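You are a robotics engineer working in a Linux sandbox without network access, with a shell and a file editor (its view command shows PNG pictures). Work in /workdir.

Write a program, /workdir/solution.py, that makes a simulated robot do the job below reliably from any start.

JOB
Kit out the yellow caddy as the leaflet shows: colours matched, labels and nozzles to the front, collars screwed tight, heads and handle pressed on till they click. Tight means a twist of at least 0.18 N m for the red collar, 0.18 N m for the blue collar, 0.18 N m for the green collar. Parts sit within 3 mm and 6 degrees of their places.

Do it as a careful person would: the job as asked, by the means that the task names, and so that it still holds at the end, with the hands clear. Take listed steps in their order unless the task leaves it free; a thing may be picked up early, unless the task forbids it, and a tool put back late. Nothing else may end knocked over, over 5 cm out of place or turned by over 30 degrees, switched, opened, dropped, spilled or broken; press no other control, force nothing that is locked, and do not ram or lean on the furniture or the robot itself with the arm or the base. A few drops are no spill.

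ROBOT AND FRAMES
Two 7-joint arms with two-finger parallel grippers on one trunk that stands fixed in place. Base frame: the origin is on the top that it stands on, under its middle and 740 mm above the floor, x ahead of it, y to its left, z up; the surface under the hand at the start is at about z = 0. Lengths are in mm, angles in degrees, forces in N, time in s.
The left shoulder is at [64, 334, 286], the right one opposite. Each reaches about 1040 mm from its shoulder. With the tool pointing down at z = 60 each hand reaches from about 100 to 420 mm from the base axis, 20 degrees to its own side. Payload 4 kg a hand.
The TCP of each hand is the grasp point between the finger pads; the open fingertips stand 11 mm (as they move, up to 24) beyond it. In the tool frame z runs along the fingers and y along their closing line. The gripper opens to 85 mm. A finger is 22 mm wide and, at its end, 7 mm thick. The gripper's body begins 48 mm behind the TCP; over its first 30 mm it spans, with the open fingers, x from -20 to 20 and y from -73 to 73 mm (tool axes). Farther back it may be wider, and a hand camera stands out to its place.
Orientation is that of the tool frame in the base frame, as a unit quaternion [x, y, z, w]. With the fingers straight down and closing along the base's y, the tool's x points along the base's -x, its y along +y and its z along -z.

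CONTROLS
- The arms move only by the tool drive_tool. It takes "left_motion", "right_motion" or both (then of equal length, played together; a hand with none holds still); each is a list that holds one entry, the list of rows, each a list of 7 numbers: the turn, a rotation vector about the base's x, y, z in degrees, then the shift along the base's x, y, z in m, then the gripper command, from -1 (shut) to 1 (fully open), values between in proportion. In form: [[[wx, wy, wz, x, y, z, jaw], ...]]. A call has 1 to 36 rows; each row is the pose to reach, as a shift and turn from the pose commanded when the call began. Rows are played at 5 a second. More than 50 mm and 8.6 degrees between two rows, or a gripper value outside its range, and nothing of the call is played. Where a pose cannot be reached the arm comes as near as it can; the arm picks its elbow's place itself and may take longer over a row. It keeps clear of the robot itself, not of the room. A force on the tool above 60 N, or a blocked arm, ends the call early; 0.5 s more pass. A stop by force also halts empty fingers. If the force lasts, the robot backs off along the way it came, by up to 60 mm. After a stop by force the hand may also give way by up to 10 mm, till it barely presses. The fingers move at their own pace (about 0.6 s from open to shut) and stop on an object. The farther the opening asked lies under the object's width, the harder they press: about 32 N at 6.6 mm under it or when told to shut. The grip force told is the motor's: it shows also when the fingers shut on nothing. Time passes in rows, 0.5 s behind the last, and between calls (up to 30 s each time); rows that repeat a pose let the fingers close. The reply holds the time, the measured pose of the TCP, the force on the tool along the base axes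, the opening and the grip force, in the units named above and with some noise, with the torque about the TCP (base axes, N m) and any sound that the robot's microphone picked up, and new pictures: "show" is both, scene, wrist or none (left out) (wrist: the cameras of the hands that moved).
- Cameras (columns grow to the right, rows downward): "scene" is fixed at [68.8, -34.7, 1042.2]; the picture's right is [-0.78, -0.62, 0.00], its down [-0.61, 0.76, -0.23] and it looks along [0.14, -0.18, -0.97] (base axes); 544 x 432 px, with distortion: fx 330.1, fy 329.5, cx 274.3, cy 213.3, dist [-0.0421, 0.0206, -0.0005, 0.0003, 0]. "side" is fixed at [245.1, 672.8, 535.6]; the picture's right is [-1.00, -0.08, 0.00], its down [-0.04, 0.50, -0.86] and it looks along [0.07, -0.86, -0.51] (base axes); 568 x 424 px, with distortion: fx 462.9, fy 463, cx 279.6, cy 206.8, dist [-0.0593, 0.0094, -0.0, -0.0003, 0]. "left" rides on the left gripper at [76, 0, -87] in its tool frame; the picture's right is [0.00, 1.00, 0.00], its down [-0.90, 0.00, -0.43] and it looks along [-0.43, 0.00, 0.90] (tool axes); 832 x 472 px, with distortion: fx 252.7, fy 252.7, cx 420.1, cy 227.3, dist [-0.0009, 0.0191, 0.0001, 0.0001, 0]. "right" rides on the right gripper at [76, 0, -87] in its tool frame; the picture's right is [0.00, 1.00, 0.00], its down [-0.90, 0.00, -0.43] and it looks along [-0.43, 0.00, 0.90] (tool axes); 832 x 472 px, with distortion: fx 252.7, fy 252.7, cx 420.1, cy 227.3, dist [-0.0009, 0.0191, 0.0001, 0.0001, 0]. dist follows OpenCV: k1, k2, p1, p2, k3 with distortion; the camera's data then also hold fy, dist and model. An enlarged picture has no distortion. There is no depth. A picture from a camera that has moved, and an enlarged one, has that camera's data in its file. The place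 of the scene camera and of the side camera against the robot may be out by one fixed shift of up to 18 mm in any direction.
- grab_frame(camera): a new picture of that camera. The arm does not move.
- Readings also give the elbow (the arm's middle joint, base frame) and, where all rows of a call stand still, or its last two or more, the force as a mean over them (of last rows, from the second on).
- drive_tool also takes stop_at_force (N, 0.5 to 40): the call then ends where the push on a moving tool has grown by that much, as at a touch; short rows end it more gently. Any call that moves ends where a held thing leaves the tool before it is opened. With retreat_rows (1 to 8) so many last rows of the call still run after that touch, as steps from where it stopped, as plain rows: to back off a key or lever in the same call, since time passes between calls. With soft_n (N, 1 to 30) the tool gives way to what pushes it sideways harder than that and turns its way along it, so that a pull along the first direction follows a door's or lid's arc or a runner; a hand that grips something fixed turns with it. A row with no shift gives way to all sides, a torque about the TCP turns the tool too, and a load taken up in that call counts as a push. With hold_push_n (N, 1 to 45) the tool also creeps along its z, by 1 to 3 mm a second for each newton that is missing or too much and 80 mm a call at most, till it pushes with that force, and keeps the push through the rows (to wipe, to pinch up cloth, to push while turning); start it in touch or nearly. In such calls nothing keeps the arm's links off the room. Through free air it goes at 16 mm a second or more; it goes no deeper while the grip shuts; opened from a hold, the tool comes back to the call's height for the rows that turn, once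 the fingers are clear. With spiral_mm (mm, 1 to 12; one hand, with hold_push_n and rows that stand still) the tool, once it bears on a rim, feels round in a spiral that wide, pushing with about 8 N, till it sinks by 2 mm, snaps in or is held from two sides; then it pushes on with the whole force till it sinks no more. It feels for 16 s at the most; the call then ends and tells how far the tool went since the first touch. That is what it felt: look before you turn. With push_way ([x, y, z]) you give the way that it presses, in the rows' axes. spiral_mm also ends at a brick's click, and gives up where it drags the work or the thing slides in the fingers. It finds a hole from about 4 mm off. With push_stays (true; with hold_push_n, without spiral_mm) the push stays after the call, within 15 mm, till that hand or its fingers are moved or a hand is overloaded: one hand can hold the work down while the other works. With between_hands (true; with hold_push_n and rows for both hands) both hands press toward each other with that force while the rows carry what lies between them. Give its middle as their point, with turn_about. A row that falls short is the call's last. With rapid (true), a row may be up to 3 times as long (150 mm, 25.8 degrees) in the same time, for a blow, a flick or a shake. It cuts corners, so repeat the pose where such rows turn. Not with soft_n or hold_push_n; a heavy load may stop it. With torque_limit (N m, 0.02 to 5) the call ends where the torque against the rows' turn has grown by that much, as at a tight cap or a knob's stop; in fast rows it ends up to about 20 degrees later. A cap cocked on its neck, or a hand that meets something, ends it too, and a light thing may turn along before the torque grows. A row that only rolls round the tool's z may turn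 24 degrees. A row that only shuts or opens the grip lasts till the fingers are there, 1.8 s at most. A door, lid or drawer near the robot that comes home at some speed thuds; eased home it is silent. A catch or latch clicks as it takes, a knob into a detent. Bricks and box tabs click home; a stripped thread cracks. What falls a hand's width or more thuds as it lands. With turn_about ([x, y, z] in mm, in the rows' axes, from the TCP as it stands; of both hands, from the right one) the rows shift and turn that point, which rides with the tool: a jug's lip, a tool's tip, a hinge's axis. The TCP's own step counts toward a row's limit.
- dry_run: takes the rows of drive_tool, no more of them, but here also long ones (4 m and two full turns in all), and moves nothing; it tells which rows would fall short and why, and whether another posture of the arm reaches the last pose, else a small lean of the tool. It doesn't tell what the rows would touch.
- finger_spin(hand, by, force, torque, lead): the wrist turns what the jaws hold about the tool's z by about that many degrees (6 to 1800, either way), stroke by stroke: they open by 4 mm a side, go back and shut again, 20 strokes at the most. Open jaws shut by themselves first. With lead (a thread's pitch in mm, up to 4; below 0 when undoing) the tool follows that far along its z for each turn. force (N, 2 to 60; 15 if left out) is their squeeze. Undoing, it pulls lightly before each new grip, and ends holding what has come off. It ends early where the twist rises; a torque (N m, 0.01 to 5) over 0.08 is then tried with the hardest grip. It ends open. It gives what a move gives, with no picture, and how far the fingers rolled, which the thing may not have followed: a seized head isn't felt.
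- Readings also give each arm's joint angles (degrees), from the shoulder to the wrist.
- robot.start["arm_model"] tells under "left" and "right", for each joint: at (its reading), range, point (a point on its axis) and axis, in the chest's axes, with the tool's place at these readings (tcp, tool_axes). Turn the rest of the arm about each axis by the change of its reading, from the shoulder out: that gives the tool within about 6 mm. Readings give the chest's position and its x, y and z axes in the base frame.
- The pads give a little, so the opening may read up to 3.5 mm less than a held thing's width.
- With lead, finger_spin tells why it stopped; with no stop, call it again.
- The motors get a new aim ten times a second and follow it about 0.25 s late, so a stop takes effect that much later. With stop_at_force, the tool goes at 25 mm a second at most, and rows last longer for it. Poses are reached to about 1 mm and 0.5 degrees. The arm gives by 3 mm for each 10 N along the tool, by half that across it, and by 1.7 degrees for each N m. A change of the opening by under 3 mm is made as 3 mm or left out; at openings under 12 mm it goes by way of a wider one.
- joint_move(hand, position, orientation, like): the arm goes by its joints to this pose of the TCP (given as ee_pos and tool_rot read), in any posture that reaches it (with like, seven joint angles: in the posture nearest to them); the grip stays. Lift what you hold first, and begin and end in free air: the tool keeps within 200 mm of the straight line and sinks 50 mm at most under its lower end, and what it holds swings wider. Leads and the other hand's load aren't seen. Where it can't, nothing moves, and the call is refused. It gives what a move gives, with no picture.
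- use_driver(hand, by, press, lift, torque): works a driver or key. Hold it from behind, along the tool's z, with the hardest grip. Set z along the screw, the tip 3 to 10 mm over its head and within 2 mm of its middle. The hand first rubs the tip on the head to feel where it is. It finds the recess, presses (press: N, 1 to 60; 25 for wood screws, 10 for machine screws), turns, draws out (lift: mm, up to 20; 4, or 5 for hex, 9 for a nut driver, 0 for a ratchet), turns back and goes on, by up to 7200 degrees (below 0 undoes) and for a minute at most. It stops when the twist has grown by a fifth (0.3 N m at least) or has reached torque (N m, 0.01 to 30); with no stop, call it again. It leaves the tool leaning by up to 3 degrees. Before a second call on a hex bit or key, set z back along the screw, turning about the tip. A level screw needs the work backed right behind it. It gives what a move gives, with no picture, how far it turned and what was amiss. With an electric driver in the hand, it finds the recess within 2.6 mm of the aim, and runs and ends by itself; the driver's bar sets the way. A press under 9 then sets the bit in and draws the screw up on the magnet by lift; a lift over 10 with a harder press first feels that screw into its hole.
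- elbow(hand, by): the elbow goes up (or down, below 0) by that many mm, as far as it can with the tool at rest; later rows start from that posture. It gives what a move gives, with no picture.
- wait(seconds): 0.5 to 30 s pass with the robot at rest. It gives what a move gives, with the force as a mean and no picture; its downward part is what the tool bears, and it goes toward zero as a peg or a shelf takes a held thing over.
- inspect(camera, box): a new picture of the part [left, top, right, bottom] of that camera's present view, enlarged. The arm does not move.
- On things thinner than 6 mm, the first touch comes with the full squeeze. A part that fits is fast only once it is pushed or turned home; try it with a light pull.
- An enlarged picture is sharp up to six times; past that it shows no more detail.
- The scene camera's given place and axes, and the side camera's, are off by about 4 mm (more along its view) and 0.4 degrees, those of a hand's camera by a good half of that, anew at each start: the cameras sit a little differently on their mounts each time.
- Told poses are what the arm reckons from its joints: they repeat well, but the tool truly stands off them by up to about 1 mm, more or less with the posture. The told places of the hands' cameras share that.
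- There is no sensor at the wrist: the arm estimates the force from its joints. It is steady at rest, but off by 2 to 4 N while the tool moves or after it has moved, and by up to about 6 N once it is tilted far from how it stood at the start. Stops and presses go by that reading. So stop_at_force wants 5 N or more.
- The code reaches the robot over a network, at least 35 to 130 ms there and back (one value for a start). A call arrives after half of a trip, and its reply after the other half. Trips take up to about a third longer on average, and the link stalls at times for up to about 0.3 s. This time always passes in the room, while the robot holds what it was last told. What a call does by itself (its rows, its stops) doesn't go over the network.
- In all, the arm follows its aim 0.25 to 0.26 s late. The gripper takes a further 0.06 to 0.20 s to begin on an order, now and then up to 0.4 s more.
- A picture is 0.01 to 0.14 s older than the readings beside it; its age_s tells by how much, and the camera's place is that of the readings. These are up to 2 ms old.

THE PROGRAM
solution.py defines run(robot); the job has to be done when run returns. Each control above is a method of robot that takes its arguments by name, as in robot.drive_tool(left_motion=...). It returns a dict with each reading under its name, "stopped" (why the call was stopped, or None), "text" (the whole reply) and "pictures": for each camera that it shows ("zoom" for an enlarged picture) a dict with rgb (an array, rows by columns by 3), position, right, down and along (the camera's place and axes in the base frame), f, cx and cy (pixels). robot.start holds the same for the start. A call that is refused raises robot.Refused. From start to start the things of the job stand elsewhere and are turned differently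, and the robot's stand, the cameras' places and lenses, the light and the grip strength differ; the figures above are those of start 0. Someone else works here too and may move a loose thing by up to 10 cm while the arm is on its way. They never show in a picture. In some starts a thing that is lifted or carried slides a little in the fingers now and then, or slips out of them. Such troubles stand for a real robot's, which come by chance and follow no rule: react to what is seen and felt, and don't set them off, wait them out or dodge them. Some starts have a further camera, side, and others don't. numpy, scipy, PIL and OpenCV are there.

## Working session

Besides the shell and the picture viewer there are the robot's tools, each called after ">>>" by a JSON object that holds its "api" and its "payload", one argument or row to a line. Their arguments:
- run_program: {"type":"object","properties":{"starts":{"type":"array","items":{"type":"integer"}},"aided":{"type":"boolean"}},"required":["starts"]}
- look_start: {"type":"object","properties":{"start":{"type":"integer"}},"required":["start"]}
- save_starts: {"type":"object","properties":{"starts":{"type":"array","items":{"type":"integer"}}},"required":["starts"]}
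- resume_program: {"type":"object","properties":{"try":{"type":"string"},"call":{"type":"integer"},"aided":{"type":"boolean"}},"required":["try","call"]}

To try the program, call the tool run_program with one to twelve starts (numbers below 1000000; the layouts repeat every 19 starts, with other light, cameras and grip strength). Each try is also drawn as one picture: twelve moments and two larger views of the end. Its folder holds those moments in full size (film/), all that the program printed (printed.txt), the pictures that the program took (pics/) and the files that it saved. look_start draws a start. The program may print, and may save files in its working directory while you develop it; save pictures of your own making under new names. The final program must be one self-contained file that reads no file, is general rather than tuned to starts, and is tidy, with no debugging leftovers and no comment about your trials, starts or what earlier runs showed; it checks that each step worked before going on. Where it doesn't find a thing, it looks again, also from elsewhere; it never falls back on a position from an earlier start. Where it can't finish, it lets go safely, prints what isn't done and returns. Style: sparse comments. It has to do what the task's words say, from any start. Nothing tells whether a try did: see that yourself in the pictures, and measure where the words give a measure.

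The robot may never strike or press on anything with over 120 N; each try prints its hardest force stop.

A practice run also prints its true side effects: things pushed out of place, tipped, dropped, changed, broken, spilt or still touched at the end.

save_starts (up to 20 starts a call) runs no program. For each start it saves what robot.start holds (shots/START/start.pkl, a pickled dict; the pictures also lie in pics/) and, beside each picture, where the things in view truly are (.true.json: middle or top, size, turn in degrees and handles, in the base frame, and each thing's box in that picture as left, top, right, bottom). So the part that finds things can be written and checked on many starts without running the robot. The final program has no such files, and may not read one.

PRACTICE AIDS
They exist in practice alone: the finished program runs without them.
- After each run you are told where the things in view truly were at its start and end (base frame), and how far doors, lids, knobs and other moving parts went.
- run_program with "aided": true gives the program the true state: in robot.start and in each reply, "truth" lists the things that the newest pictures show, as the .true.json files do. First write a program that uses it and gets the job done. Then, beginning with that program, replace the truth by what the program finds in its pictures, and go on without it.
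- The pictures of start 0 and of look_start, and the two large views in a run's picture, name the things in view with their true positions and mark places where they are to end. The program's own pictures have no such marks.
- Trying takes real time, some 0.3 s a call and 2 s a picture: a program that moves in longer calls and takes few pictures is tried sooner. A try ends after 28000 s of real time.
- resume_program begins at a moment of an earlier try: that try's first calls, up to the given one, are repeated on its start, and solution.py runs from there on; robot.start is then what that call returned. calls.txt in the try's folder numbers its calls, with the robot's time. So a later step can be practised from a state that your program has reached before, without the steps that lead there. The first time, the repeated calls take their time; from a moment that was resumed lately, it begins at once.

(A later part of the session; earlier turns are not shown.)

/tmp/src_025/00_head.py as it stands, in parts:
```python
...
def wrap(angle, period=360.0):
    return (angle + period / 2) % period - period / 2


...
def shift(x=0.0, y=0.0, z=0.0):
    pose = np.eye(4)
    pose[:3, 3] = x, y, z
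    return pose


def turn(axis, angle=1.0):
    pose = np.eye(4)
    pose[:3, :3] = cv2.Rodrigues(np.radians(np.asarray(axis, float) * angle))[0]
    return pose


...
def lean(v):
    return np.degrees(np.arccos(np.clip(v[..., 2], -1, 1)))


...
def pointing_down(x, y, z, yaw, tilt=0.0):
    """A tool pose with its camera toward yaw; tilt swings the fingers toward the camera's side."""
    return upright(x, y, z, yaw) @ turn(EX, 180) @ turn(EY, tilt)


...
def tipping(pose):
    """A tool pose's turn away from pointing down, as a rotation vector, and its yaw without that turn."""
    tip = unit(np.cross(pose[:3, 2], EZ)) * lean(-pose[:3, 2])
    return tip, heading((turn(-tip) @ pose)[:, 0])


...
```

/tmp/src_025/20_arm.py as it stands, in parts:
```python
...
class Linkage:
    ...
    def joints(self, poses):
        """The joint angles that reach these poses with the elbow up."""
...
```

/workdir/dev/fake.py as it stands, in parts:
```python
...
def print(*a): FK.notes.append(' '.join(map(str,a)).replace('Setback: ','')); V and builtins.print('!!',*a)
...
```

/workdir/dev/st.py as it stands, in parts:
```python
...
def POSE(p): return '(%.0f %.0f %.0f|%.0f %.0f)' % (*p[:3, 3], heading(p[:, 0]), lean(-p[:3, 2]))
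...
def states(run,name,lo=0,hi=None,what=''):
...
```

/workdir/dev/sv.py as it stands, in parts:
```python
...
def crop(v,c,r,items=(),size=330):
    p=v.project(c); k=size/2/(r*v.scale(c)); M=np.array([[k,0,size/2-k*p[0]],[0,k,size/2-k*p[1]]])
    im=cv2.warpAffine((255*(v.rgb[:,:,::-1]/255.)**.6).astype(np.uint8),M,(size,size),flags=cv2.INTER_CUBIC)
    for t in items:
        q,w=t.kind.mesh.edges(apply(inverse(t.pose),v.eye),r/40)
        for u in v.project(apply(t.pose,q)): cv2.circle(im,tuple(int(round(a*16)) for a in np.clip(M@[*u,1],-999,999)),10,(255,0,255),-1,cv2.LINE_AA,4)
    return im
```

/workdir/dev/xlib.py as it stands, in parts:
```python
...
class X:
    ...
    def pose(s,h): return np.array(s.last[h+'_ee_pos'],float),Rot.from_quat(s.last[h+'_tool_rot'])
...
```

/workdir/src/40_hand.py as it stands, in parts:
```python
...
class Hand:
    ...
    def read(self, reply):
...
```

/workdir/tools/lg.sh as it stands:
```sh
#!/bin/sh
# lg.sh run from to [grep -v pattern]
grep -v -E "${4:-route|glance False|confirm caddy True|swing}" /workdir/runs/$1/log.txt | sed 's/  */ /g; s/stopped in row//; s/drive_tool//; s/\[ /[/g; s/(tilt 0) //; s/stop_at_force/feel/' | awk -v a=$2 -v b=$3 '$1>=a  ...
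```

```bash
cd /workdir; tools/lg.sh 029_start94 1453 2200 "route|glance|confirm caddy True|swing|elbow" | cut -c1-140 | head -50; ls runs/029_start94 runs/029_start94/film
```

```text
1453 spot handle False at [403.9 -324. 125.2] yaw -89 lean 0.0 ERR [102.9 -230. 8.2] -15.9 (tilt 32) sup 0.30
1476 spot handle False at [403.9 -324. 125.2] yaw -89 lean 0.0 ERR [102.9 -230. 8.2] -15.9 (tilt 32) sup 0.58 cpu 10
1476 spot handle False at [403.9 -324. 125.2] yaw -89 lean 0.0 ERR [102.9 -230. 8.2] -15.9 (tilt 32) sup 0.32 cpu 11
1499 spot handle False lost sup 0.49 cpu 14
1513 spot handle False lost sup 0.31 cpu 12
1519 spot handle False lost sup 0.40 cpu 13
1562 spot handle False lost sup 0.40 cpu 11
1571 spot handle False lost sup 0.40 cpu 12
1602 spot handle False lost sup 0.29 cpu 11
1623 spot handle False lost sup 0.23 cpu 12
1650 spot handle False lost sup 0.44 cpu 11
1675 spot handle False lost sup 0.35 cpu 12
1691 spot handle False lost sup 0.42 cpu 11
1713 spot handle False lost sup 0.38 cpu 11
1723 spot handle False lost sup 0.32 cpu 10
1729 spot handle False lost sup 0.42 cpu 10
1729 !! Setback: the handle is nowhere to be seen
1755 spot handle True at [404.3 -323.8 125.2] yaw -88 lean 0.0 ERR [103.3 -229.8 8.2] -14.6 (tilt 32) sup 0.68 cpu 13
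1776 spot handle False at [404.3 -323.8 125.2] yaw -88 lean 0.0 ERR [103.3 -229.8 8.2] -14.6 (tilt 32) sup 0.60 cpu 10
1798 spot handle False at [404.3 -323.8 125.2] yaw -88 lean 0.0 ERR [103.3 -229.8 8.2] -14.6 (tilt 32) sup 0.35
1821 spot handle False at [404.3 -323.8 125.2] yaw -88 lean 0.0 ERR [103.3 -229.8 8.2] -14.6 (tilt 32) sup 0.46
1821 spot handle False at [404.3 -323.8 125.2] yaw -88 lean 0.0 ERR [103.3 -229.8 8.2] -14.6 (tilt 32) sup 0.27 cpu 10
1844 spot handle False lost sup 0.46 cpu 13
1858 spot handle False lost sup 0.37 cpu 12
1864 spot handle False lost sup 0.39 cpu 13
1906 spot handle False lost sup 0.43 cpu 11
1915 spot handle False lost sup 0.43 cpu 11
1946 spot handle False lost sup 0.30 cpu 11
1967 spot handle False lost sup 0.22 cpu 12
1994 spot handle False lost sup 0.44 cpu 11
2020 spot handle False lost sup 0.36 cpu 12
2034 spot handle False lost sup 0.38 cpu 11
2056 spot handle False lost sup 0.38 cpu 11
2066 spot handle False lost sup 0.37 cpu 10
2071 spot handle False lost sup 0.42 cpu 10
2071 !! Setback: the handle is nowhere to be seen
2098 spot handle True at [312. -92. 117.9] yaw 87 lean 32.1 ERR [11. 2. 0.9] -20.5 (tilt 32) sup 0.66 cpu 13
2122 spot handle False at [312. -92. 117.9] yaw 87 lean 32.1 ERR [11. 2. 0.9] -20.5 (tilt 32) sup 0.32
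2141 spot handle True at [301.3 -93.3 117.2] yaw 108 lean 31.8 ERR [0.3 0.7 0.2] 0.6 (tilt 32) sup 0.68 cpu 13
2141 transfer handle left (309 -95 130|21 20) w 21/37 c 85
2146 confirm handle True at [301.3 -93.2 117.2] yaw 108 lean 31.8 ERR [0.3 0.8 0.2] 0.6 (tilt 32) sup 0.66
2146 confirm handle True at [300. -93.5 117.2] yaw 108 lean 31.8 ERR [-1. 0.5 0.2] 0.6 (tilt 32) sup 0.72
2148 .  {'feel': 12} left [307.2, -94.4, 129.4] F [1.7, -0.5, -0.6] w 37.6 []
2149 take handle w 22.1 q [53.5 48.3 -5.7 69.5 -1.6 81.2 -76.6]
2155 check_hold handle at [323.7 -24.2 201.8] yaw 92 lean 0.2 ERR [-0.3 -0.2 0.8] -0.5 sup 0.44 [-0. -0. 0. -0. -0. -0.]
2159 .  {'feel': 7} left [335.7, -24.0, 140.3] F [0.7, -0.3, 0.9] w 22.1 []
2161 install ======== handle done=False
2161 !! FAILED handle
2170 !! The caddy is kitted out.
2170 end cpu 687.223471418
runs/029_start94:
calls.txt
film
film.png
log.pkl
log.txt
pics
printed.txt
replies.pkl
replies1.pkl
replies2.pkl
replies3.pkl
replies4.pkl
replies5.pkl
solution.py

runs/029_start94/film:
00_0s.png
01_107s.png
02_169s.png
03_342s.png
04_651s.png
05_891s.png
06_1230s.png
07_1528s.png
08_2094s.png
09_2878s.png
10_3199s.png
11_3575s.png
```

```bash
cd /workdir; sed -n 1,245p src/15_parts.py
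```

```text
# ---------------------------------------------------------------- the parts

PITCH, FRONT_ROW, BACK_ROW, FLOOR, RIMS = 92.0, -38.0, 42.0, 12.0, 43.0
RACK_PITCH, RACK_TOP = 64.0, 8.0


def pocket(x, y, hx, hy, r, top, n=3):
    rings = [ring(hx - inset, hy - inset, max(r - inset, 0.5), z, n)
             for inset, z in ((0, 8), (0, top), (3.5, top - 1.3), (3.5, FLOOR))]
    return capped(rings)[1:] + [x, y, 0]


class Kind:
    """What is known of a sort of part.

    solids: rounded boxes (x, y, z0, z1, half x, half y, corner radius) that stand for it in clearance checks.
    tinted, plain: tell the points of its surface that bear its colour, and those that don't.
    grips: (point, closing axis, width, depths of the fingertips past the point, cost).
    rests: the ways in which it can stand or lie, as turns of its frame.
    turns: the number of turns about its z that leave it looking the same.
    stands: whether it stays upright without a holder.
    contrast, purity: how well its edges and its colour show, as shares of the usual.
    """

    def __init__(self, mesh, solids, tinted=None, plain=None, grips=(), rests=(), turns=1, stands=True,
                 contrast=1.0, purity=1.0):
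        self.mesh, self.solids, self.grips, self.turns = mesh, np.array(solids, float), grips, turns
        self.contrast, self.purity = contrast, purity
        self.round, self.stands = turns > 4, stands
        self.rests = [self.grounded(rest) for rest in (np.eye(4), *rests)]
        self.angles = np.arange(0, 360, 6 if mesh.radius > 75 else 15)
        self.slants = [self.grounded(turn(EX, tilt) @ turn(EZ, spin))
                       for tilt in self.angles if 0 < tilt < 180 for spin in range(0, 360 // turns, 90)]
        count = 4000
        face = np.searchsorted(np.cumsum(mesh.areas), (np.arange(count) + 0.5) / count * mesh.areas.sum())
        u, v = (np.arange(count)[:, None] * [0.7548777, 0.5698403] % 1).T[:, :, None]
        a, b, c, d = mesh.quads[face].transpose(1, 0, 2)
        points, normals = (1 - v) * (a + u * (b - a)) + v * (d + u * (c - d)), mesh.normals[face]

        def patch(chosen):
            spots = np.c_[points, normals][chosen]
            return spots[np.linspace(0, len(spots) - 1, 200).astype(int)]

        self.tinted = patch(tinted(points, normals) if tinted else slice(None))
        self.plain = patch(plain(points, normals)) if plain else np.empty((0, 6))
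        pool, hull = np.vstack([mesh.corners, points]), [mesh.middle]
        far = np.full(len(pool), np.inf)
        for _ in range(50):
            far = np.minimum(far, np.linalg.norm(pool - hull[-1], axis=1))
            hull.append(pool[far.argmax()])
        self.hull = np.array(hull)

    def grounded(self, pose):
        return shift(z=-apply(pose, self.mesh.corners)[:, 2].min()) @ pose


CADDY = Kind(
    Mesh(block(135, 75, 0, 8, 2, 2),
         *[pocket(k * PITCH, FRONT_ROW, 31.4, 31.4, 5.5, 41.1) for k in (-1, 0, 1)],
         pocket(-PITCH, BACK_ROW, 24.6, 24.6, 24.6, 44, 6),
         pocket(0, BACK_ROW, 14.8, 10.8, 3, 55),
         pocket(PITCH, BACK_ROW, 32.3, 17.8, 3, 44)),
    [(0, 0, 0, 8, 135, 75, 0), *[(k * PITCH, FRONT_ROW, 0, 44, 32, 32, 7) for k in (-1, 0, 1)],
     (-PITCH, BACK_ROW, 0, 46, 25, 25, 25), (0, BACK_ROW, 0, 57, 15, 11, 4), (PITCH, BACK_ROW, 0, 46, 33, 18, 5)],
    lambda p, n: n[:, 2] > -0.5, contrast=0.9)

RACK = Kind(
    Mesh(block(94.8, 129.8, 0, RACK_TOP, 1.5, 2),
         *[lathe((13.3, RACK_TOP), (13.3, 137.5), (10.5, 137.5)) + [k * RACK_PITCH, 45, 0] for k in (-1, 0, 1)]),
    [(0, 0, -8, RACK_TOP, 95, 130, 0), (30, 108, 0, 45, 15, 11, 2),
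     *[(k * RACK_PITCH, 45, 0, 137.5, 13.4, 13.4, 13.4) for k in (-1, 0, 1)],
     *[(k * RACK_PITCH, -20, 0, top, r, r, r) for k in (-1, 0, 1) for top, r in ((35, 10), (55, 6))]],
    lambda p, n: p[:, 2] > RACK_TOP - 1, purity=0.7)
RACK.plain = np.array([(*point, 0, *EZ) for t in np.linspace(-1, 1, 32)
                       for point in ((-103, 130 * t), (103, 130 * t), (95 * t, -138), (95 * t, 138))])

BOTTLE = Kind(
    Mesh(capped([*[ring(27.1, 27.1, 9.1, z) for z in (2.3, 89, 97, 99.5)],
                 *lathe((14, 124), (13, 140), (11.3, 140), (11.3, 90))]), lines=(89, 97)),
    [(0, 0, 0, 103, 27, 27, 8), (0, 0, 0, 113, 20, 20, 12), (0, 0, 0, 140, 14, 14, 14)],
    lambda p, n: (np.abs(p[:, 2] - 93) < 4) & (np.abs(p[:, :2]).max(1) > 20),
    lambda p, n: (np.abs(p[:, 2] - 67) > 37) & (np.hypot(p[:, 0], p[:, 1]) > 12),
    [*[((0, 0, z), axis, 54, depths, cost) for axis in (EX, EY)
       for z, depths, cost in ((87, (11, 5), 0), (50, (8,), 80), (15, (8,), 120))],
     *[((0, 0, 133), turn(EZ, a)[:3, 0], 27.5, (10, 6), 60) for a in range(0, 180, 30)]],
    [turn(EX, 90)], 4, purity=0.55)
BOTTLE.rests[0] = np.eye(4)
LABEL_TITLE = np.array([(x, -27, z) for x in range(-14, 15, 2) for z in range(73, 85, 2)], float)

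TUBE = Kind(
    Mesh(capped(lathe((3, -127.5), (3, -32), (9.4, -22), (9.4, 0), (13, 0), (13, 2.3), (6, 2.3), (6, 28), (4.5, 30), n=4)),
         lines=(30,)),
    [(0, 0, -128, 0, 3, 3, 3), (0, 0, -26, 0, 10, 10, 10), (0, 0, 0, 3, 13, 13, 13), (0, 0, 0, 30, 6, 6, 6)],
    None, None,
    [((0, 0, 18), EX, 12, (13, 9, 5), 0), ((0, 0, -13), EX, 19, (6,), 100),
     *[((0, 0, z), EX, 6, (2.5,), 150 - z) for z in range(-45, -125, -15)]],
    [turn(EX, 85.5)], 24, False, 0.9, 0.8)
TUBE.rests[0] = shift(z=137.5 - RACK_TOP)

COLLAR = Kind(
    Mesh(lathe((7.2, 21.1), (14.5, 19), (14.5, 0), (17.6, 0), (17.6, 21.2), (7.2, 21.2))),
    [(0, 0, 0, 21, 18, 18, 18)],
    lambda p, n: (np.hypot(p[:, 0], p[:, 1]) > 15) | (np.abs(n[:, 2]) > 0.5), None,
    [((0, 0, 11), EX, 36, (9, 6.5, 4), 0), *[((0, 0, z), EX, 36, (4,), 80) for z in (6, 15)], ((0, 0, 10.5), EZ, 21, (4, -6), 80)],
    [turn(EX, 180), turn(EX, 90)], 24)

HEAD = Kind(
    Mesh(slab([(20.2, 14), (26.2, 22), (18.4, 37.4), (-0.3, 42.6), (-34.7, 38.5), (-34.7, 21.4), (-11, 14)], 11.8, 1.2),
         lathe((7, 8), (7, 0), (10.5, 0), (10.5, 15), n=4),
         slab([(-46.2, 23.1), (-46.2, 36.8), (-34.8, 36.8), (-34.8, 23.1)], 7.9, 1.5),
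         slab([(-23.3, 18), (-26.2, -0.4), (-33, 1.8), (-33.3, 21.7)], 5.5),
         slab([(-26.2, -0.4), (-41.7, -18.6), (-44.1, -15.9), (-33, 1.8)], 5.5), lines=(37.4,)),
    [(0, -4, 14, 42, 12, 31, 1), (0, 0, 0, 14, 10.4, 10.4, 10.4), (0, -40, 23, 38, 8, 6.5, 1),
     (0, -29, 0, 20, 5.5, 5, 1), (0, -37, -19, 0, 5.5, 7, 1)],
    lambda p, n: (p[:, 1] > -34.75) & ((p[:, 1] > -20) | (p[:, 2] > 22)),
    lambda p, n: (p[:, 1] < -38) | ((p[:, 1] < -20) & (p[:, 2] < 8)),
    [((0, -1, 28), EX, 24, (15, 10, 3), 0), ((0, -10, 26), EY, 71.5, (9, 5, 1), 30), ((0, 0, 21), EZ, 42.5, (9, 5), 40),
     *[((0, 0, 3), axis, 21, (4,), 100) for axis in (EX, EY)], ((0, -46, 30), EZ, 13.7, (4,), 200)],
    [turn(EY, 90), turn(EY, -90), turn(EX, 174.3)], 1, False)
HEAD.rests[0] = shift(z=35.3 - RACK_TOP) @ turn(EX, 3.7)

BRUSH = Kind(
    Mesh(capped(lathe((18, 0), (18, 23.4), (18.9, 23.5), (18.9, 31), (7.2, 40), (9.7, 110), (6, 118), n=5))),
    [(0, 0, 0, 34, 19, 19, 19), (0, 0, 0, 118, 9.3, 9.3, 9.3)],
    lambda p, n: p[:, 2] > 23, None,
    [((0, 0, 100), EX, 18.3, (18, 7), 0), ((0, 0, 70), EX, 16.5, (6, 3), 50), ((0, 0, 27), EX, 37.5, (8, 4), 80)],
    [turn(EX, 90), turn(EX, 96.4)], 24)

PUMICE = Kind(
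    Mesh(capped([ring(27.5 - e, 12.8 - e, 4.3 - e, z, 2) for e, z in ((1.6, 0), (0, 2.5), (0, 72.4), (1.6, 75))])),
    [(0, 0, 0, 75, 27.5, 13, 3)],
    None, None,
    [((0, 0, z), axis, width, (18, 8, 3), cost) for z, cost in ((60, 0), (20, 80)) for axis, width in ((EX, 55), (EY, 26))],
    [turn(EX, 90), turn(EY, 90)], 2)

HANDLE = Kind(
    Mesh(block(10, 6.5, 0, 212.8, 1, 1),
         capped([ring(9.7 - e, 11 - e, 7 - e, x, 3) for x, e in ((-49.2, 3), (-45.6, 0), (45.6, 0), (49.2, 3))]
                )[..., [2, 0, 1]] + [0, 0, 223.4]),
    [(0, 0, 0, 215, 11, 7, 1), (0, 0, 212, 234, 50, 10, 3)],
    None, None,
    [((0, 0, 223), EY, 20, (17,), 0), *[((0, 0, z), EX, 21, (5, 2), 40 + abs(z - 155)) for z in (190, 155, 110, 60)],
     *[((0, 0, z), EX, 21, (-3,), 140) for z in (170, 145)], *[((x, 0, 223), EZ, 22, (6,), 200) for x in (-32, 32)]],
    [turn(EX, 89)], 2, False)

HOLDERS = {kind: [(k * RACK_PITCH, y) for k in (-1, 0, 1)] for kind, y in ((TUBE, 45), (HEAD, -20), (COLLAR, -102))}
HOLDERS[HANDLE] = [(30, 108)]
# Heights above its seat at which a part meets what takes it, has surely gone in, and rests before it is made fast.
MOUTH = {BOTTLE: 31, TUBE: 128, COLLAR: 46, HEAD: 25, BRUSH: 33, PUMICE: 33, HANDLE: 45}
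INSIDE = {BOTTLE: 20, TUBE: 26, COLLAR: 13, HEAD: 20.5, BRUSH: 22, PUMICE: 22, HANDLE: 28}
LOOSE = {COLLAR: 8, HEAD: 16, HANDLE: 10}


class Thing:
    """One part. seat is its place in the caddy's frame, base the part that takes it, pose None where unknown."""

    def __init__(self, name, kind, colour, pose=None, seat=None, base=None):
        self.name, self.kind, self.colour, self.pose = name, kind, colour, pose
        self.seat, self.base = seat, base
        self.aboard = self.done = False
        self.fast = kind not in (COLLAR, HEAD, HANDLE)
        self.last_seen, self.label_votes, self.label_looks = None, np.zeros(4), 0
        self.sightings, self.mirages, self.tried, self.stops = [], [], [], []

    def lose(self, near=None):
        self.last_seen = self.middle if near is None else near
        self.pose, self.aboard, self.done = None, False, False

    def moved(self, pose):
        return Thing(self.name, self.kind, self.colour, pose)

    @property
    def middle(self):
        return apply(self.pose, self.kind.mesh.middle)

    @property
    def hull(self):
        return apply(self.pose, self.kind.hull)

    def distances(self, points, overhangs=True):
        return distances(apply(inverse(self.pose), points), self.kind.solids, overhangs)

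    def hides(self, eye, points):
        rays, middle = points - eye, self.middle - eye
        part = np.clip(rays @ middle / np.einsum("ij,ij->i", rays, rays), 0, 1)
        hidden = np.linalg.norm(part[:, None] * rays - middle, axis=1) < self.kind.mesh.radius
        if hidden.any():
            back = inverse(self.pose)
            hidden[hidden] = self.kind.mesh.hides(apply(back, eye), apply(back, points[hidden]))
        return hidden


def tilted(thing, angle=15):
    return thing.pose is None or lean(thing.pose[:3, 2]) > angle


# ---------------------------------------------------------------- the gripper

LENS = shift(76, 0, -87) @ turn(EY, -25.5) @ turn(EZ, 90)
WIDEST = 85.0


def fingertip(width):
    """How far the fingertips stand beyond the TCP."""
    return np.sqrt(57.15 ** 2 - (width / 2 - 5) ** 2) - 32.2


def knuckles(width):
    """The (y, z) ends of a finger's inner and outer link."""
    half, tip = width / 2, fingertip(width)
    return np.array([[(12.7, -76), (half + 7.8, tip - 44)], [(55 + width / 11, -63 - width / 3.5), (half + 25, tip - 50)]])


def finger_pads(width):
    tip = fingertip(width)
    outline = [(-11, tip - 37.5), (11, tip - 37.5), (11, tip - 3), (8, tip), (-8, tip), (-11, tip - 3)]
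    return [apply(turn(EZ, 90), slab(outline, 3.3)) + [0, side * (width / 2 + 3.3), 0] for side in (-1, 1)]


def gripper_outline(width):
    """Corner points of convex pieces that cover the gripper as its own camera sees it."""
    half, tip = width / 2, fingertip(width)
    square = np.array([(-1, -1), (-1, 1), (1, 1), (1, -1)])
    sections = [(9, [(half + 7, tip - 5), (half + 14.5, tip - 5), (half + 14.5, tip - 44), (half + 7, tip - 44)]),
                (14, [(half + 5, tip - 36), (half + 16, tip - 36), (half + 30, tip - 46), (half + 5, tip - 60)]),
                (15, [(0, -47), (24, -47), (44, -80), (0, -110)])]
    sections += [(x, (link[:, None] + 6 * square).reshape(-1, 2)) for x, link in zip((20, 16), knuckles(width))]
    return [np.array([(x, side * y, z) for y, z in outline for x in (-hx, hx)])
            for hx, outline in sections for side in (-1, 1)] + [p.reshape(-1, 3) for p in finger_pads(width)]


def gripper_balls(width):
    """Balls (x, y, z, radius) that fill the gripper and the wrist; the first 24 are the pads."""
    half, tip = width / 2, fingertip(width)
    finger = [(x, half + 3.8, tip - z, 3.8) for x in (-7.2, 0, 7.2) for z in (3.8, 13, 23, 33)]
    finger += [(x, half + 9, tip - z, 5) for x in (-3.5, 3.5) for z in (11, 22, 33)]
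    inner, outer = knuckles(width)
    finger += [(x, *(inner[0] + t * (inner[1] - inner[0])), 7) for x in (-12, 0, 12) for t in (0.5, 0.75, 1)]
    finger += [(x, *(outer[0] + t * (outer[1] - outer[0])), 8) for x in (-7, 7) for t in (0, 0.33, 0.67, 1)]
    finger += [(0, 9, -61, 14), (0, 24, -80, 20), (56, 30, -153, 22), (-45, 7, -93, 16), (-45, 7, -109, 16)]
    balls = [(x, side * y, z, r) for x, y, z, r in finger for side in (-1, 1)]
    balls += [(82, 0, -99, 22), (54, 0, -114, 10), (56, 0, -153, 22)]
    return np.array(balls + [(0, 0, -z, 41) for z in (128, 165, 200, 235, 270)] + [(0, 0, -310, 55)])
```

```bash
cd /workdir; grep -H "slipped out" runs/0{1,2}[0-8]*/log.txt runs/019*/log.txt | sed 's/  */ /g' | sort | cut -c1-110; ls -d runs/01[4-9]* runs/02[0-8]* | wc -l
```

```text
runs/011_start10/log.txt: 88 150 !! While getting clear: the red bottle slipped out
runs/015_start38/log.txt: 471 1047 !! Setback: the green head slipped out
runs/015_start41/log.txt: 300 742 !! Setback: the green head slipped out
runs/015_start53/log.txt: 71 122 !! Setback: the green bottle slipped out
runs/016_start42/log.txt: 122 177 !! Setback: the red dip tube slipped out
runs/019_start44/log.txt: 235 427 !! Setback: the red collar slipped out
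runs/021_start51/log.txt: 126 206 !! Setback: the red bottle slipped out
runs/023_start60/log.txt: 53 99 !! Setback: the green bottle slipped out
runs/023_start60/log.txt:3999 6414 !! Setback: the green head slipped out
runs/023_start60/log.txt:4283 6809 !! Setback: the handle slipped out
runs/024_start60/log.txt: 319 462 !! Setback: the green collar slipped out
runs/027_start72/log.txt: 674 1016 !! Setback: the red collar slipped out
runs/027_start72/log.txt: 95 150 !! Setback: the green bottle slipped out
runs/027_start77/log.txt: 241 347 !! Setback: the blue dip tube slipped out
62
```

```bash
cd /workdir; tools/lg.sh 029_start99 690 760 "glance|confirm caddy True|swing|elbow" | cut -c1-170 | head -70
```

```text
695 check_hold green head at [418.3 401.6 39. ] yaw -126 lean 89.1 ERR [-0.7 -1.4 -1. ] 27.1 (tilt 90) sup 0.75 [0.7 -0.3 0.6 0.5 -1. -2.8]
698 .  {'feel': 7} left [420.2, 385.4, 19.1] F [0.0, -1.3, 1.0] w 73.7 [' 7 (left hand): FORCE']
701 install ======== green head done=False cpu 16
701 transfer green head right (420 376 17|90 60) w 71.5/85.0 c 43
701 route left (370 330 420|-0 10) cost 11 z [109.3 420. ] q3 17
716 route right (420 203 117|90 60) cost 28 z [421. 177.3] q3 -0
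725 route right (420 316 52|90 60) cost 36 z [157.4 72.3] q3 -15
728 confirm green head True at [420.3 402.1 12.9] yaw -45 lean 89.7 ERR [0.3 0.1 0.9] -5.1 (tilt 90) sup 0.75
728 confirm green head True at [420.3 402.2 12.9] yaw -45 lean 89.7 ERR [0.3 0.2 0.9] -5.1 (tilt 90) sup 0.81
730 .  {'feel': 12} right [421.2, 379.3, 19.0] F [1.2, -1.8, 2.6] w 85.1 []
733 take green head w 74.1 q [46. 69.9 -9. 76.3 -113.9 32. 148.9]
734 route right (258 50 248|89 30) cost inf z 0 q3 -9
734 route right (380 -165 480|90 0) cost inf z 0 q3 -9
734 route right (258 50 248|89 30) cost inf z 0 q3 -9
734 !! Setback: there is no way for the right hand
734 route right (258 -116 125|101 30) cost inf z 0 q3 -9
734 route right (380 -165 480|90 0) cost inf z 0 q3 -9
734 route right (258 -116 125|101 30) cost inf z 0 q3 -9
734 !! Setback: there is no way for the right hand
738 check_hold green head at [420.8 403. 41.1] yaw -102 lean 89.1 ERR [-0.2 -0. 1.1] -30.2 (tilt 90) sup 0.83 [0. -0.2 0.1 0.5 -0.5 0. ]
741 .  {'feel': 7} right [421.1, 380.3, 18.6] F [4.2, 0.8, 1.2] w 74.1 [' 6 (right hand): FORCE']
743 route right (370 -330 420|-0 10) cost inf z 0 q3 -8
743 route right (380 -165 480|90 0) cost inf z 0 q3 -8
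743 route right (370 -330 420|-0 10) cost inf z 0 q3 -8
743 !! Setback: there is no way for the right hand
743 route right (370 -330 420|-0 10) cost inf z 0 q3 -8
743 route right (380 -165 480|90 0) cost inf z 0 q3 -8
743 route right (370 -330 420|-0 10) cost inf z 0 q3 -8
743 !! Setback: there is no way for the right hand
743 !! FAILED green head
743 transfer brush left (307 356 107|11 0) w 18.3/34.3 c 0
743 route right (370 -330 420|-0 10) cost inf z 0 q3 -8
743 route right (380 -165 480|90 0) cost inf z 0 q3 -8
743 route right (370 -330 420|-0 10) cost inf z 0 q3 -8
743 !! Setback: there is no way for the right hand
743 route right (370 -330 420|-0 10) cost inf z 0 q3 -8
743 route right (380 -165 480|90 0) cost inf z 0 q3 -8
743 route right (370 -330 420|-0 10) cost inf z 0 q3 -8
743 !! Setback: there is no way for the right hand
743 transfer pumice block right (165 232 75|83 23) w 26/34 c 37
743 route right (162 206 280|83 23) cost 72 z [332.7 280. ] q3 -8
749 .  {} right [232.6, 248.1, 302.5] F [3.7, -1.5, -0.6] w 85.1 ["right hand out of reach, approached as far as the arm can: row 7 (row 7: the arm would meet the robot's
751 !! Setback: the right hand fell short
751 route right (229 348 300|60 15) cost 26 z [388.8 300.3] q3 34
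758 route right (207 17 320|40 0) cost 17 z [299.9 320. ] q3 5
```

```bash
cd /workdir; cat src/20_arm.py; cat src/00_head.py | sed -n 1,112p
```

```text
# ---------------------------------------------------------------- kinematics

class Linkage:
    """One arm's joints, taken from the robot's own model."""

    def __init__(self, model, chest):
        back, points, axes = chest, [], []
        for point, axis, angle in zip(np.array(model["point"]), np.array(model["axis"]), model["at"]):
            points.append(apply(back, point))
            axes.append(back[:3, :3] @ axis)
            back = back @ shift(*point) @ turn(axis, -angle) @ shift(*-point)
        tool = shift(*model["tcp"])
        tool[:3, :3] = Rotation.from_matrix(np.transpose(model["tool_axes"])).as_matrix()
        self.points, self.axes, self.tool = np.array(points), unit(np.array(axes)), back @ tool
        self.low, self.high = np.transpose(model["range"])
        self.signs = np.sign(self.axes.sum(1))
        self.shoulder = np.r_[points[0][:2], points[1][2]]
        self.lengths = np.diff([points[1][2], points[3][2], points[5][2], self.tool[2, 3]])

    def joints(self, poses):
        """The joint angles that reach these poses with the elbow up."""
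        upper, fore, hand = self.lengths
        wrist = poses[:, :3, 3] - hand * poses[:, :3, 2] - self.shoulder
        span = np.linalg.norm(wrist, axis=1)
        bend = np.arccos(np.clip((span ** 2 - upper ** 2 - fore ** 2) / (2 * upper * fore), -1, 1))
        swing = np.arctan2(wrist[:, 1], wrist[:, 0])
        bow = np.arccos(wrist[:, 2] / span) - np.arctan2(fore * np.sin(bend), upper + fore * np.cos(bend))
        forearm = Rotation.from_euler("ZY", np.c_[swing, bow + bend]).inv().as_matrix()
        rest = forearm @ poses[:, :3, :3] @ self.tool[:3, :3].T
        side = np.where(rest[:, 0, 2] < 0, -1, 1)
        angles = (swing, bow, 0 * bow, bend, np.arctan2(side * rest[:, 1, 2], side * rest[:, 0, 2]),
                  side * np.arccos(np.clip(rest[:, 2, 2], -1, 1)), np.arctan2(side * rest[:, 2, 1], -side * rest[:, 2, 0]))
        return np.degrees(np.transpose(angles)) * self.signs

    def elbows(self, joints):
        swing, bow = np.radians(joints * self.signs)[:, :2].T
        return self.shoulder + self.lengths[0] * np.c_[np.sin(bow) * np.cos(swing), np.sin(bow) * np.sin(swing), np.cos(bow)]

    def strain(self, joints):
        """A cost that grows toward the joints' limits and as the upper arm leans back."""
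        spare = np.minimum(joints - self.low - [40, 98, 0, 12, 0, 3, 0], self.high - joints - [40, 5, 0, 1.5, 0, 2, 0])
        cost = ramp(spare, np.array([30, 10, 1, 8, 1, 6, 40]), 0) ** 2 @ [20, 20, 0, 20, 0, 20, 50] + (joints[..., 4] / 25) ** 2
        return cost + (spare.min(-1) < 0) * (NEVER - 100 * spare.min(-1))
"""Kits out the cleaning caddy: bottles, dip tubes, collars, heads, brush, pumice block, handle.

Lengths are in mm and angles in degrees. A pose is a 4 x 4 matrix in the base frame.
"""
import copy
import functools
import itertools

import cv2
import numpy as np
from scipy import ndimage
from scipy.spatial import ConvexHull
from scipy.spatial.transform import Rotation

EX, EY, EZ = np.eye(3)
COLOURS = ("red", "blue", "green")
NEVER = 1e4


class Trouble(Exception):
    """A step did not work."""


# ---------------------------------------------------------------- poses

def wrap(angle, period=360.0):
    return (angle + period / 2) % period - period / 2


def unit(v):
    return v / np.maximum(np.linalg.norm(v, axis=-1, keepdims=True), 1e-9)


def shift(x=0.0, y=0.0, z=0.0):
    pose = np.eye(4)
    pose[:3, 3] = x, y, z
    return pose


def turn(axis, angle=1.0):
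    pose = np.eye(4)
    pose[:3, :3] = cv2.Rodrigues(np.radians(np.asarray(axis, float) * angle))[0]
    return pose


def inverse(pose):
    return np.linalg.inv(pose)


def apply(pose, points):
    return np.asarray(points, float) @ pose[:3, :3].T + pose[:3, 3]


def apply_each(poses, points):
    return (poses[:, :3].reshape(-1, 4) @ np.c_[points, np.ones(len(points))].T).reshape(len(poses), 3, -1).transpose(0, 2, 1)


def nudged(pose, step):
    """Shifts by step[:3] and turns about the pose's own origin by step[3:], in outer axes."""
    out = pose.copy()
    out[:3, :3] = turn(step[3:])[:3, :3] @ pose[:3, :3]
    out[:3, 3] += step[:3]
    return out


def difference(a, b):
    """The step that nudges a into b."""
    spin = Rotation.from_matrix(b[:3, :3] @ a[:3, :3].T).as_rotvec(degrees=True)
    return np.r_[b[:3, 3] - a[:3, 3], spin]


def gap(a, b):
    step = difference(a, b)
    return np.linalg.norm(step[:3]), np.linalg.norm(step[3:])


def heading(v):
    return np.degrees(np.arctan2(v[1], v[0]))


def lean(v):
    return np.degrees(np.arccos(np.clip(v[..., 2], -1, 1)))


def upright(x, y, z=0.0, yaw=0.0):
    return shift(x, y, z) @ turn(EZ, yaw)


def pointing_down(x, y, z, yaw, tilt=0.0):
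    """A tool pose with its camera toward yaw; tilt swings the fingers toward the camera's side."""
    return upright(x, y, z, yaw) @ turn(EX, 180) @ turn(EY, tilt)


def raised(pose, height):
    return shift(z=max(height - pose[2, 3], 0)) @ pose


def tipping(pose):
    """A tool pose's turn away from pointing down, as a rotation vector, and its yaw without that turn."""
    tip = unit(np.cross(pose[:3, 2], EZ)) * lean(-pose[:3, 2])
    return tip, heading((turn(-tip) @ pose)[:, 0])


def along(poses, pace):
    """Even steps of pace at most from the first pose through the others."""
    marks = np.cumsum([0, *(max(np.divide(gap(a, b), (pace, 7.5))) for a, b in zip(poses, poses[1:]))])
    places = np.interp(np.linspace(0, marks[-1], int(marks[-1]) + 2)[1:-1], marks, range(len(poses)))
    return [*(nudged(poses[int(p)], p % 1 * difference(poses[int(p)], poses[int(p) + 1])) for p in places), poses[-1]]


def line(start, goal, pace):
    return along([start, goal], pace)
```

```bash
cd /workdir; export OMP_NUM_THREADS=1 OPENBLAS_NUM_THREADS=1; cat dev/sv.py | head -20; cat > /tmp/t1.py <<'E'
exec(open('/workdir/dev/st.py').read())
for job,a,n in states('029_start99','route',734,734):
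    h,g=a
    print(n,POSE(h.pose),POSE(g),h.joints,h.linkage.joints(h.pose[None]))
    (tip,yaw),(lt,ly)=tipping(h.pose),tipping(g); part=np.linspace(0,1,13)
    for twist in wrap(ly-yaw)+np.array([0,-360,360]):
        poses=np.array([shift(*(h.pose+t*(g-h.pose))[:3,3])@turn(tip+t*(lt-tip))@pointing_down(0,0,0,yaw+t*twist) for t in part])
        print(twist, np.unwrap(np.r_[h.joints[6],h.linkage.joints(poses)[:,6]],period=360).round())
E
python3 /tmp/t1.py; cat dev/fake.py
```

```text
exec(open('/workdir/dev/rv.py').read())
import sys,time
def surveyviews(s,run='012'):
    global mounts
    old=mounts; mounts=lambda r:{'left':np.eye(4),'right':np.eye(4)}
    V=list(iviews(f'{run}_start{s}',range(37))); T=truethings(s); mounts=old
    calibrate([[v for v in V if v.hand==h] for h in('left','right')],[t for t in T if getattr(t,'tilt',0)==0])
    return V,T
def crop(v,c,r,items=(),size=330):
    p=v.project(c); k=size/2/(r*v.scale(c)); M=np.array([[k,0,size/2-k*p[0]],[0,k,size/2-k*p[1]]])
    im=cv2.warpAffine((255*(v.rgb[:,:,::-1]/255.)**.6).astype(np.uint8),M,(size,size),flags=cv2.INTER_CUBIC)
    for t in items:
        q,w=t.kind.mesh.edges(apply(inverse(t.pose),v.eye),r/40)
        for u in v.project(apply(t.pose,q)): cv2.circle(im,tuple(int(round(a*16)) for a in np.clip(M@[*u,1],-999,999)),10,(255,0,255),-1,cv2.LINE_AA,4)
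    return im
734 (420 379 63|90 60) (258 50 248|89 30) [  45.7   64.8   -9.4   78.2 -109.7   30.3  143.4] [[ 50.86  64.14  -0.    78.46  67.45 -36.01 -40.52]]
-1.2942593829625935 [143. 319. 307. 466. 441. 420. 406. 397. 391. 387. 384. 382. 380. 379.]
-361.2942593829626 [143. 319. 277. 406. 351. 300. 256. 217. 181. 147. 114.  82.  50.  19.]
358.7057406170374 [143. 319. 337. 166. 171. 180. 196. 217. 241. 267. 294. 322. 350. 379.]
734 (420 379 63|90 60) (380 -165 480|90 0) [  45.7   64.8   -9.4   78.2 -109.7   30.3  143.4] [[ 50.86  64.14  -0.    78.46  67.45 -36.01 -40.52]]
0.0 [143. 319. 312. 480. 464. 448. 436. 427. 422. 419. 418. 418. 420. 423.]
-360.0 [143. 319. 282. 420. 374. 328. 286. 247. 212. 179. 148. 118.  90.  63.]
360.0 [143. 319. 342. 180. 194. 208. 226. 247. 272. 299. 328. 358. 390. 423.]
734 (420 379 63|90 60) (258 50 248|89 30) [  45.7   64.8   -9.4   78.2 -109.7   30.3  143.4] [[ 50.86  64.14  -0.    78.46  67.45 -36.01 -40.52]]
-1.2942593829625935 [143. 319. 307. 466. 441. 420. 406. 397. 391. 387. 384. 382. 380. 379.]
-361.2942593829626 [143. 319. 277. 406. 351. 300. 256. 217. 181. 147. 114.  82.  50.  19.]
358.7057406170374 [143. 319. 337. 166. 171. 180. 196. 217. 241. 267. 294. 322. 350. 379.]
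734 (420 379 63|90 60) (258 -116 125|101 30) [  45.7   64.8   -9.4   78.2 -109.7   30.3  143.4] [[ 50.86  64.14  -0.    78.46  67.45 -36.01 -40.52]]
12.228654196721749 [143. 319. 315. 306. 470. 447. 424. 408. 398. 391. 387. 384. 381. 378.]
-347.7713458032782 [143. 319. 285. 246. 380. 327. 274. 228. 188. 151. 117.  84.  51.  18.]
372.2286541967218 [143. 319. 345. 366. 200. 207. 214. 228. 248. 271. 297. 324. 351. 378.]
734 (420 379 63|90 60) (380 -165 480|90 0) [  45.7   64.8   -9.4   78.2 -109.7   30.3  143.4] [[ 50.86  64.14  -0.    78.46  67.45 -36.01 -40.52]]
0.0 [143. 319. 312. 480. 464. 448. 436. 427. 422. 419. 418. 418. 420. 423.]
-360.0 [143. 319. 282. 420. 374. 328. 286. 247. 212. 179. 148. 118.  90.  63.]
360.0 [143. 319. 342. 180. 194. 208. 226. 247. 272. 299. 328. 358. 390. 423.]
734 (420 379 63|90 60) (258 -116 125|101 30) [  45.7   64.8   -9.4   78.2 -109.7   30.3  143.4] [[ 50.86  64.14  -0.    78.46  67.45 -36.01 -40.52]]
12.228654196721749 [143. 319. 315. 306. 470. 447. 424. 408. 398. 391. 387. 384. 381. 378.]
-347.7713458032782 [143. 319. 285. 246. 380. 327. 274. 228. 188. 151. 117.  84.  51.  18.]
372.2286541967218 [143. 319. 345. 366. 200. 207. 214. 228. 248. 271. 297. 324. 351. 378.]
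# kinematic fake robot with perfect perception.  fake.py full S...   |   fake.py drop word seed0 seed1
exec(open('/workdir/dev/pl.py').read()); exec(open('/workdir/dev/kin2.py').read())
import builtins,os
V=os.environ.get('V')
class Fake:
    class Refused(Exception): pass
    def __init__(s,job,rng=None):
        s.job,s.rng,s.n,s.notes,s.drop=job,rng,0,[],None; job.robot=s; s.q={}; s.sag=0; s.ymin=0; s.q3=0; s.el=0; s.takes=[]
        for h in job.hands: h.robot=s; s.q[h]=h.joints.copy(); h.width=85.
        s.true={t:t.pose for t in job.bench.things}; s.w={h:85. for h in job.hands}
    def reply(s,h,stopped=None):
        T,_,e=fk(h.linkage,s.q[h]); s.n+=1; k=h.side+'_'
        return {k+'ee_pos':T[:3,3],k+'tool_rot':Rotation.from_matrix(T[:3,:3]).as_quat(),k+'width':s.w[h],k+'joint angles':s.q[h],k+'elbow':e,'stopped':stopped,'text':'snap'}
    def drive_tool(s,**kw):
        h=s.job.left if 'left_motion' in kw else s.job.right; rows=kw[h.side+'_motion'][0]; P=fk(h.linkage,s.q[h])[0]; last=P; assert len(rows)<=36
        for r in rows:
            G=nudged(P,np.r_[np.array(r[3:6])*1000,r[:3]]); d,a=gap(last,G); last=G
            if d>50 or a>8.6: s.notes.append('REFUSED'); raise s.Refused('step')
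        for r in rows:
            G=nudged(P,np.r_[np.array(r[3:6])*1000,r[:3]]); s.q[h]=reach(h.linkage,s.q[h],G); T,_,e=fk(h.linkage,s.q[h])
            sag=np.linalg.norm(h.linkage.elbows(h.linkage.joints(T[None]))-e); s.sag=max(s.sag,sag); s.ymin=min(s.ymin,e[1]); s.q3=max(s.q3,abs(s.q[h][2]))
            if V=='2': builtins.print('     ',POSE(T),s.q[h].round(),round(sag))
            if max(gap(T,G))>6: s.notes.append('short '+h.side+POSE(G)+str(s.q[h].round())); break
        s.w[h]=(rows[-1][6]+1)/2*85
        if s.w[h]==0 and s.want: s.w[h]=s.want
        if V and len(rows)>2: builtins.print('   ',h.side,POSE(T),s.q[h].round(),round(sag))
        return s.reply(h)
    def elbow(s,hand,by): h=getattr(s.job,hand); s.q[h]=lift_elbow(h.linkage,s.q[h],by); s.el+=1; V and builtins.print('    elbow',s.q[h].round()); return s.reply(h)
    def joint_move(s,hand,like,position,orientation):
        h=getattr(s.job,hand); G=shift(*position); G[:3,:3]=Rotation.from_quat(orientation).as_matrix(); s.q[h]=reach(h.linkage,np.clip(like,h.linkage.low,h.linkage.high),G); return s.reply(h)
    def finger_spin(s,hand,**kw): return s.reply(getattr(s.job,hand),'torque asked')
def print(*a): FK.notes.append(' '.join(map(str,a)).replace('Setback: ','')); V and builtins.print('!!',*a)
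Hand.enlarge=lambda s,*a:None
def _seen(s,t,*a): s.note(t,s.robot.true[t]); s.read_label(t,[]); return True
Job.spot=Job.confirm=_seen; Job.make_sure=lambda *a:True; Job.glance=Job.check_hold=lambda s,*a:False
def _ins(s,t,v): t.pose=s.robot.true[t]=shift(z=0 if t.fast else LOOSE[t.kind])@s.goal(t); return True
Job.inspect=_ins
def _lab(s,b,v):
    if b.kind is BOTTLE and not tilted(b): b.label_votes=np.array([1.,0,0,0])
Job.read_label=_lab
_feel=Hand.feel
Hand.feel=lambda s,g,*a:_feel(s,shift(z=7*bool(s.held))@g,*a)
_lg=Job.let_go
def lg(s,h,*a):
    if h.held: s.robot.true[h.held]=h.held.pose
    return _lg(s,h,*a)
Job.let_go=lg
_tr=Bench.transfer
def tr(s,t,*a):
    if any('no room' in n for n in FK.notes): raise Trouble('no room')
    r=_tr(s,t,*a); FK.want=grasps(t.kind)[1][r[1]]
    FK.__dict__.setdefault('brief',[]).append('%s%.0f%s%s'%(r[0].side[0],lean(-r[2][:3,2]),'S'*int(s.screened(t,r[2][None])[0]),'>'*(r[3] is not None)))
    x='%s%s w%.0f'%(r[0].side[0],POSE(r[2]),FK.want)+('' if r[3] is None else ' >(%.0f %.0f %.0f|%.0f)'%(*r[3][:3,3],lean(r[3][:3,2]))); FK.takes.append(x); V and builtins.print(t.name,x); return r
Bench.transfer=tr
def scatter(job,t,rng):
    a,b=t.middle[:2],job.goal(t)[:2,3]; u=rng.random()
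    for k in range(5000):
        rests=t.kind.rests[(0 if t.kind is COLLAR else 1):3]; rest=rests[rng.integers(len(rests))]; p=a+u*(b-a)+rng.normal(size=2)*(25+k/4)
        pose=upright(*p,0,rng.random()*360)@shift(*-apply(rest,t.kind.mesh.middle)[:2])@rest
        if any((np.abs(apply(inverse(o.pose),[*p,0]))<o.kind.mesh.high)[:2].all() for o in(job.caddy,job.rack)): pose=shift(z=8)@pose
        hull=apply(pose,np.vstack([t.kind.hull,t.kind.tinted[:,:3]]))
        if hull[:,0].max()<480 and hull[:,0].min()>75 and hull[:,1].min()>job.bench.ground[:,1].min()-30 and np.hypot(hull[:,0]-60,abs(hull[:,1])-330).min()>50 and all(distances(apply(inverse(o.pose),hull),o.kind.solids).min()>-.3 for o in job.bench.others(t)): return pose
def dropcase(word,seed):
    rng=np.random.default_rng(seed); s=seed%19; names=[t.name for t in world(s)[0].parts if word in t.name]
    job,t=world(s,names[rng.integers(len(names))]); t.pose=scatter(job,t,rng); park(job); return job,t
WALL=[-700,-500,-700,-700,-500,-450,-600,-550,-600,-500,-600,-500,-450,-600,-600,-700,-700,-550,-650]
def summary(s): return 'n%d el%d sag%.0f wall%.0f q3 %.0f'%(FK.n,FK.el,FK.sag,FK.ymin-74-WALL[s%19],FK.q3)
if len(sys.argv)>1 and sys.argv[1]=='full':
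    for s in map(int,sys.argv[2:]):
        job,_=world(s); FK=Fake(job); job.survey=lambda:0; t0=time.time(); job.work()
        builtins.print(s,'%.0fs'%(time.time()-t0),summary(s),[t.name for t in job.parts if not t.done],FK.notes[:4],*FK.brief,flush=True)
if len(sys.argv)>1 and sys.argv[1]=='drop':
    ok=[]
    for seed in range(int(sys.argv[3]),int(sys.argv[4])):
        job,t=dropcase(sys.argv[2],seed); FK=Fake(job); c=t.middle; job.step([t]); ok.append(t.done)
        if not t.done or FK.notes or len(FK.takes)>4 or FK.ymin-74-WALL[seed%19]<10: builtins.print(seed,t.name,c.round(),t.done,summary(seed),FK.takes[:3],list(dict.fromkeys(FK.notes))[:3],flush=True)
    builtins.print(sys.argv[2],sum(ok),'of',len(ok))
if len(sys.argv)>1 and sys.argv[1]=='looks':
    for s in map(int,sys.argv[2:]):
        job,_=world(s,'red head'); FK=Fake(job); rng=np.random.default_rng(s); none=0; worst=[]
        for k in range(150):
            FK.ymin=0; p=np.array([rng.uniform(100,450),rng.uniform(-380,380),0]); r=[]; a=POSE(job.right.pose)
            job.attempt(lambda:r.extend(job.look(p,rng.uniform(-180,180)))); none+=not r; worst.append((round(FK.ymin-74-WALL[s]),a,POSE(job.right.pose)))
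        builtins.print(s,'none',none,FK.notes[:5],sorted(worst)[:4])
```

```bash
cd /workdir; export OMP_NUM_THREADS=1 OPENBLAS_NUM_THREADS=1; grep -H "no room" runs/*/log.txt | awk '{print $1,$2,$(NF-1),$NF}' | awk '{k=$1 $3 $4; if(!(k in s)){s[k]=1; print}}'; cat > /tmp/t2.py <<'E'
exec(open('/workdir/dev/st.py').read())
rows=[]
for run,n in (('029_start89',1107),('029_start90',495),('029_start90',757),('029_start93',772),('029_start99',1260)):
    S=list(states(run,'spot',n-(60 if '99' in run else 3),n))
    job,a,k=S[-1]; t=a[0]; V=[v for v in a[1] if v is not None][-3:]
    rows.append(np.hstack([crop(v,t.middle,t.kind.mesh.radius+55,[t],300) for v in V])); print(run,k,t.name,t.middle,lean(t.pose[:3,2]))
cv2.imwrite('/tmp/a.png',np.vstack([np.hstack([rows[0],rows[1]]),np.hstack([rows[2],rows[3]]),np.hstack([rows[4],rows[4]*0])]))
E
python3 /tmp/t2.py
```

```text
runs/014_start0/log.txt: 410 green head
runs/014_start3/log.txt: 356 green collar
runs/015_start43/log.txt: 245 blue collar
runs/021_start46/log.txt: 123 green bottle
runs/021_start50/log.txt:1037 1794 green head
runs/021_start50/log.txt:1088 1892 green head
runs/021_start50/log.txt:1113 1930 green head
runs/021_start50/log.txt:1133 1969 green head
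runs/021_start50/log.txt:1176 2047 green head
runs/021_start50/log.txt:1198 2089 green head
runs/021_start51/log.txt: 197 red bottle
runs/028_start84/log.txt: 245 green collar
runs/028_start86/log.txt:1414 2045 the handle
runs/029_start89/log.txt:1107 1855 red head
runs/029_start90/log.txt: 495 blue collar
runs/029_start90/log.txt: 757 the handle
runs/029_start93/log.txt: 772 blue collar
runs/029_start99/log.txt:1355 2120 the handle
runs/029_start99/log.txt:1423 2241 the handle
029_start89 1107 red head [191.75  48.59  66.2 ] 155.20282669961614
029_start90 495 blue collar [ 202.71 -305.77   18.6 ] 0.0005653283973313041
029_start90 757 handle [369.05 -17.62  53.36] 68.90941933484716
029_start93 772 blue collar [256.69  13.55  53.6 ] 0.0003713454098518089
029_start99 1217 handle [468.63 222.84   8.54] 88.99896188053738
```

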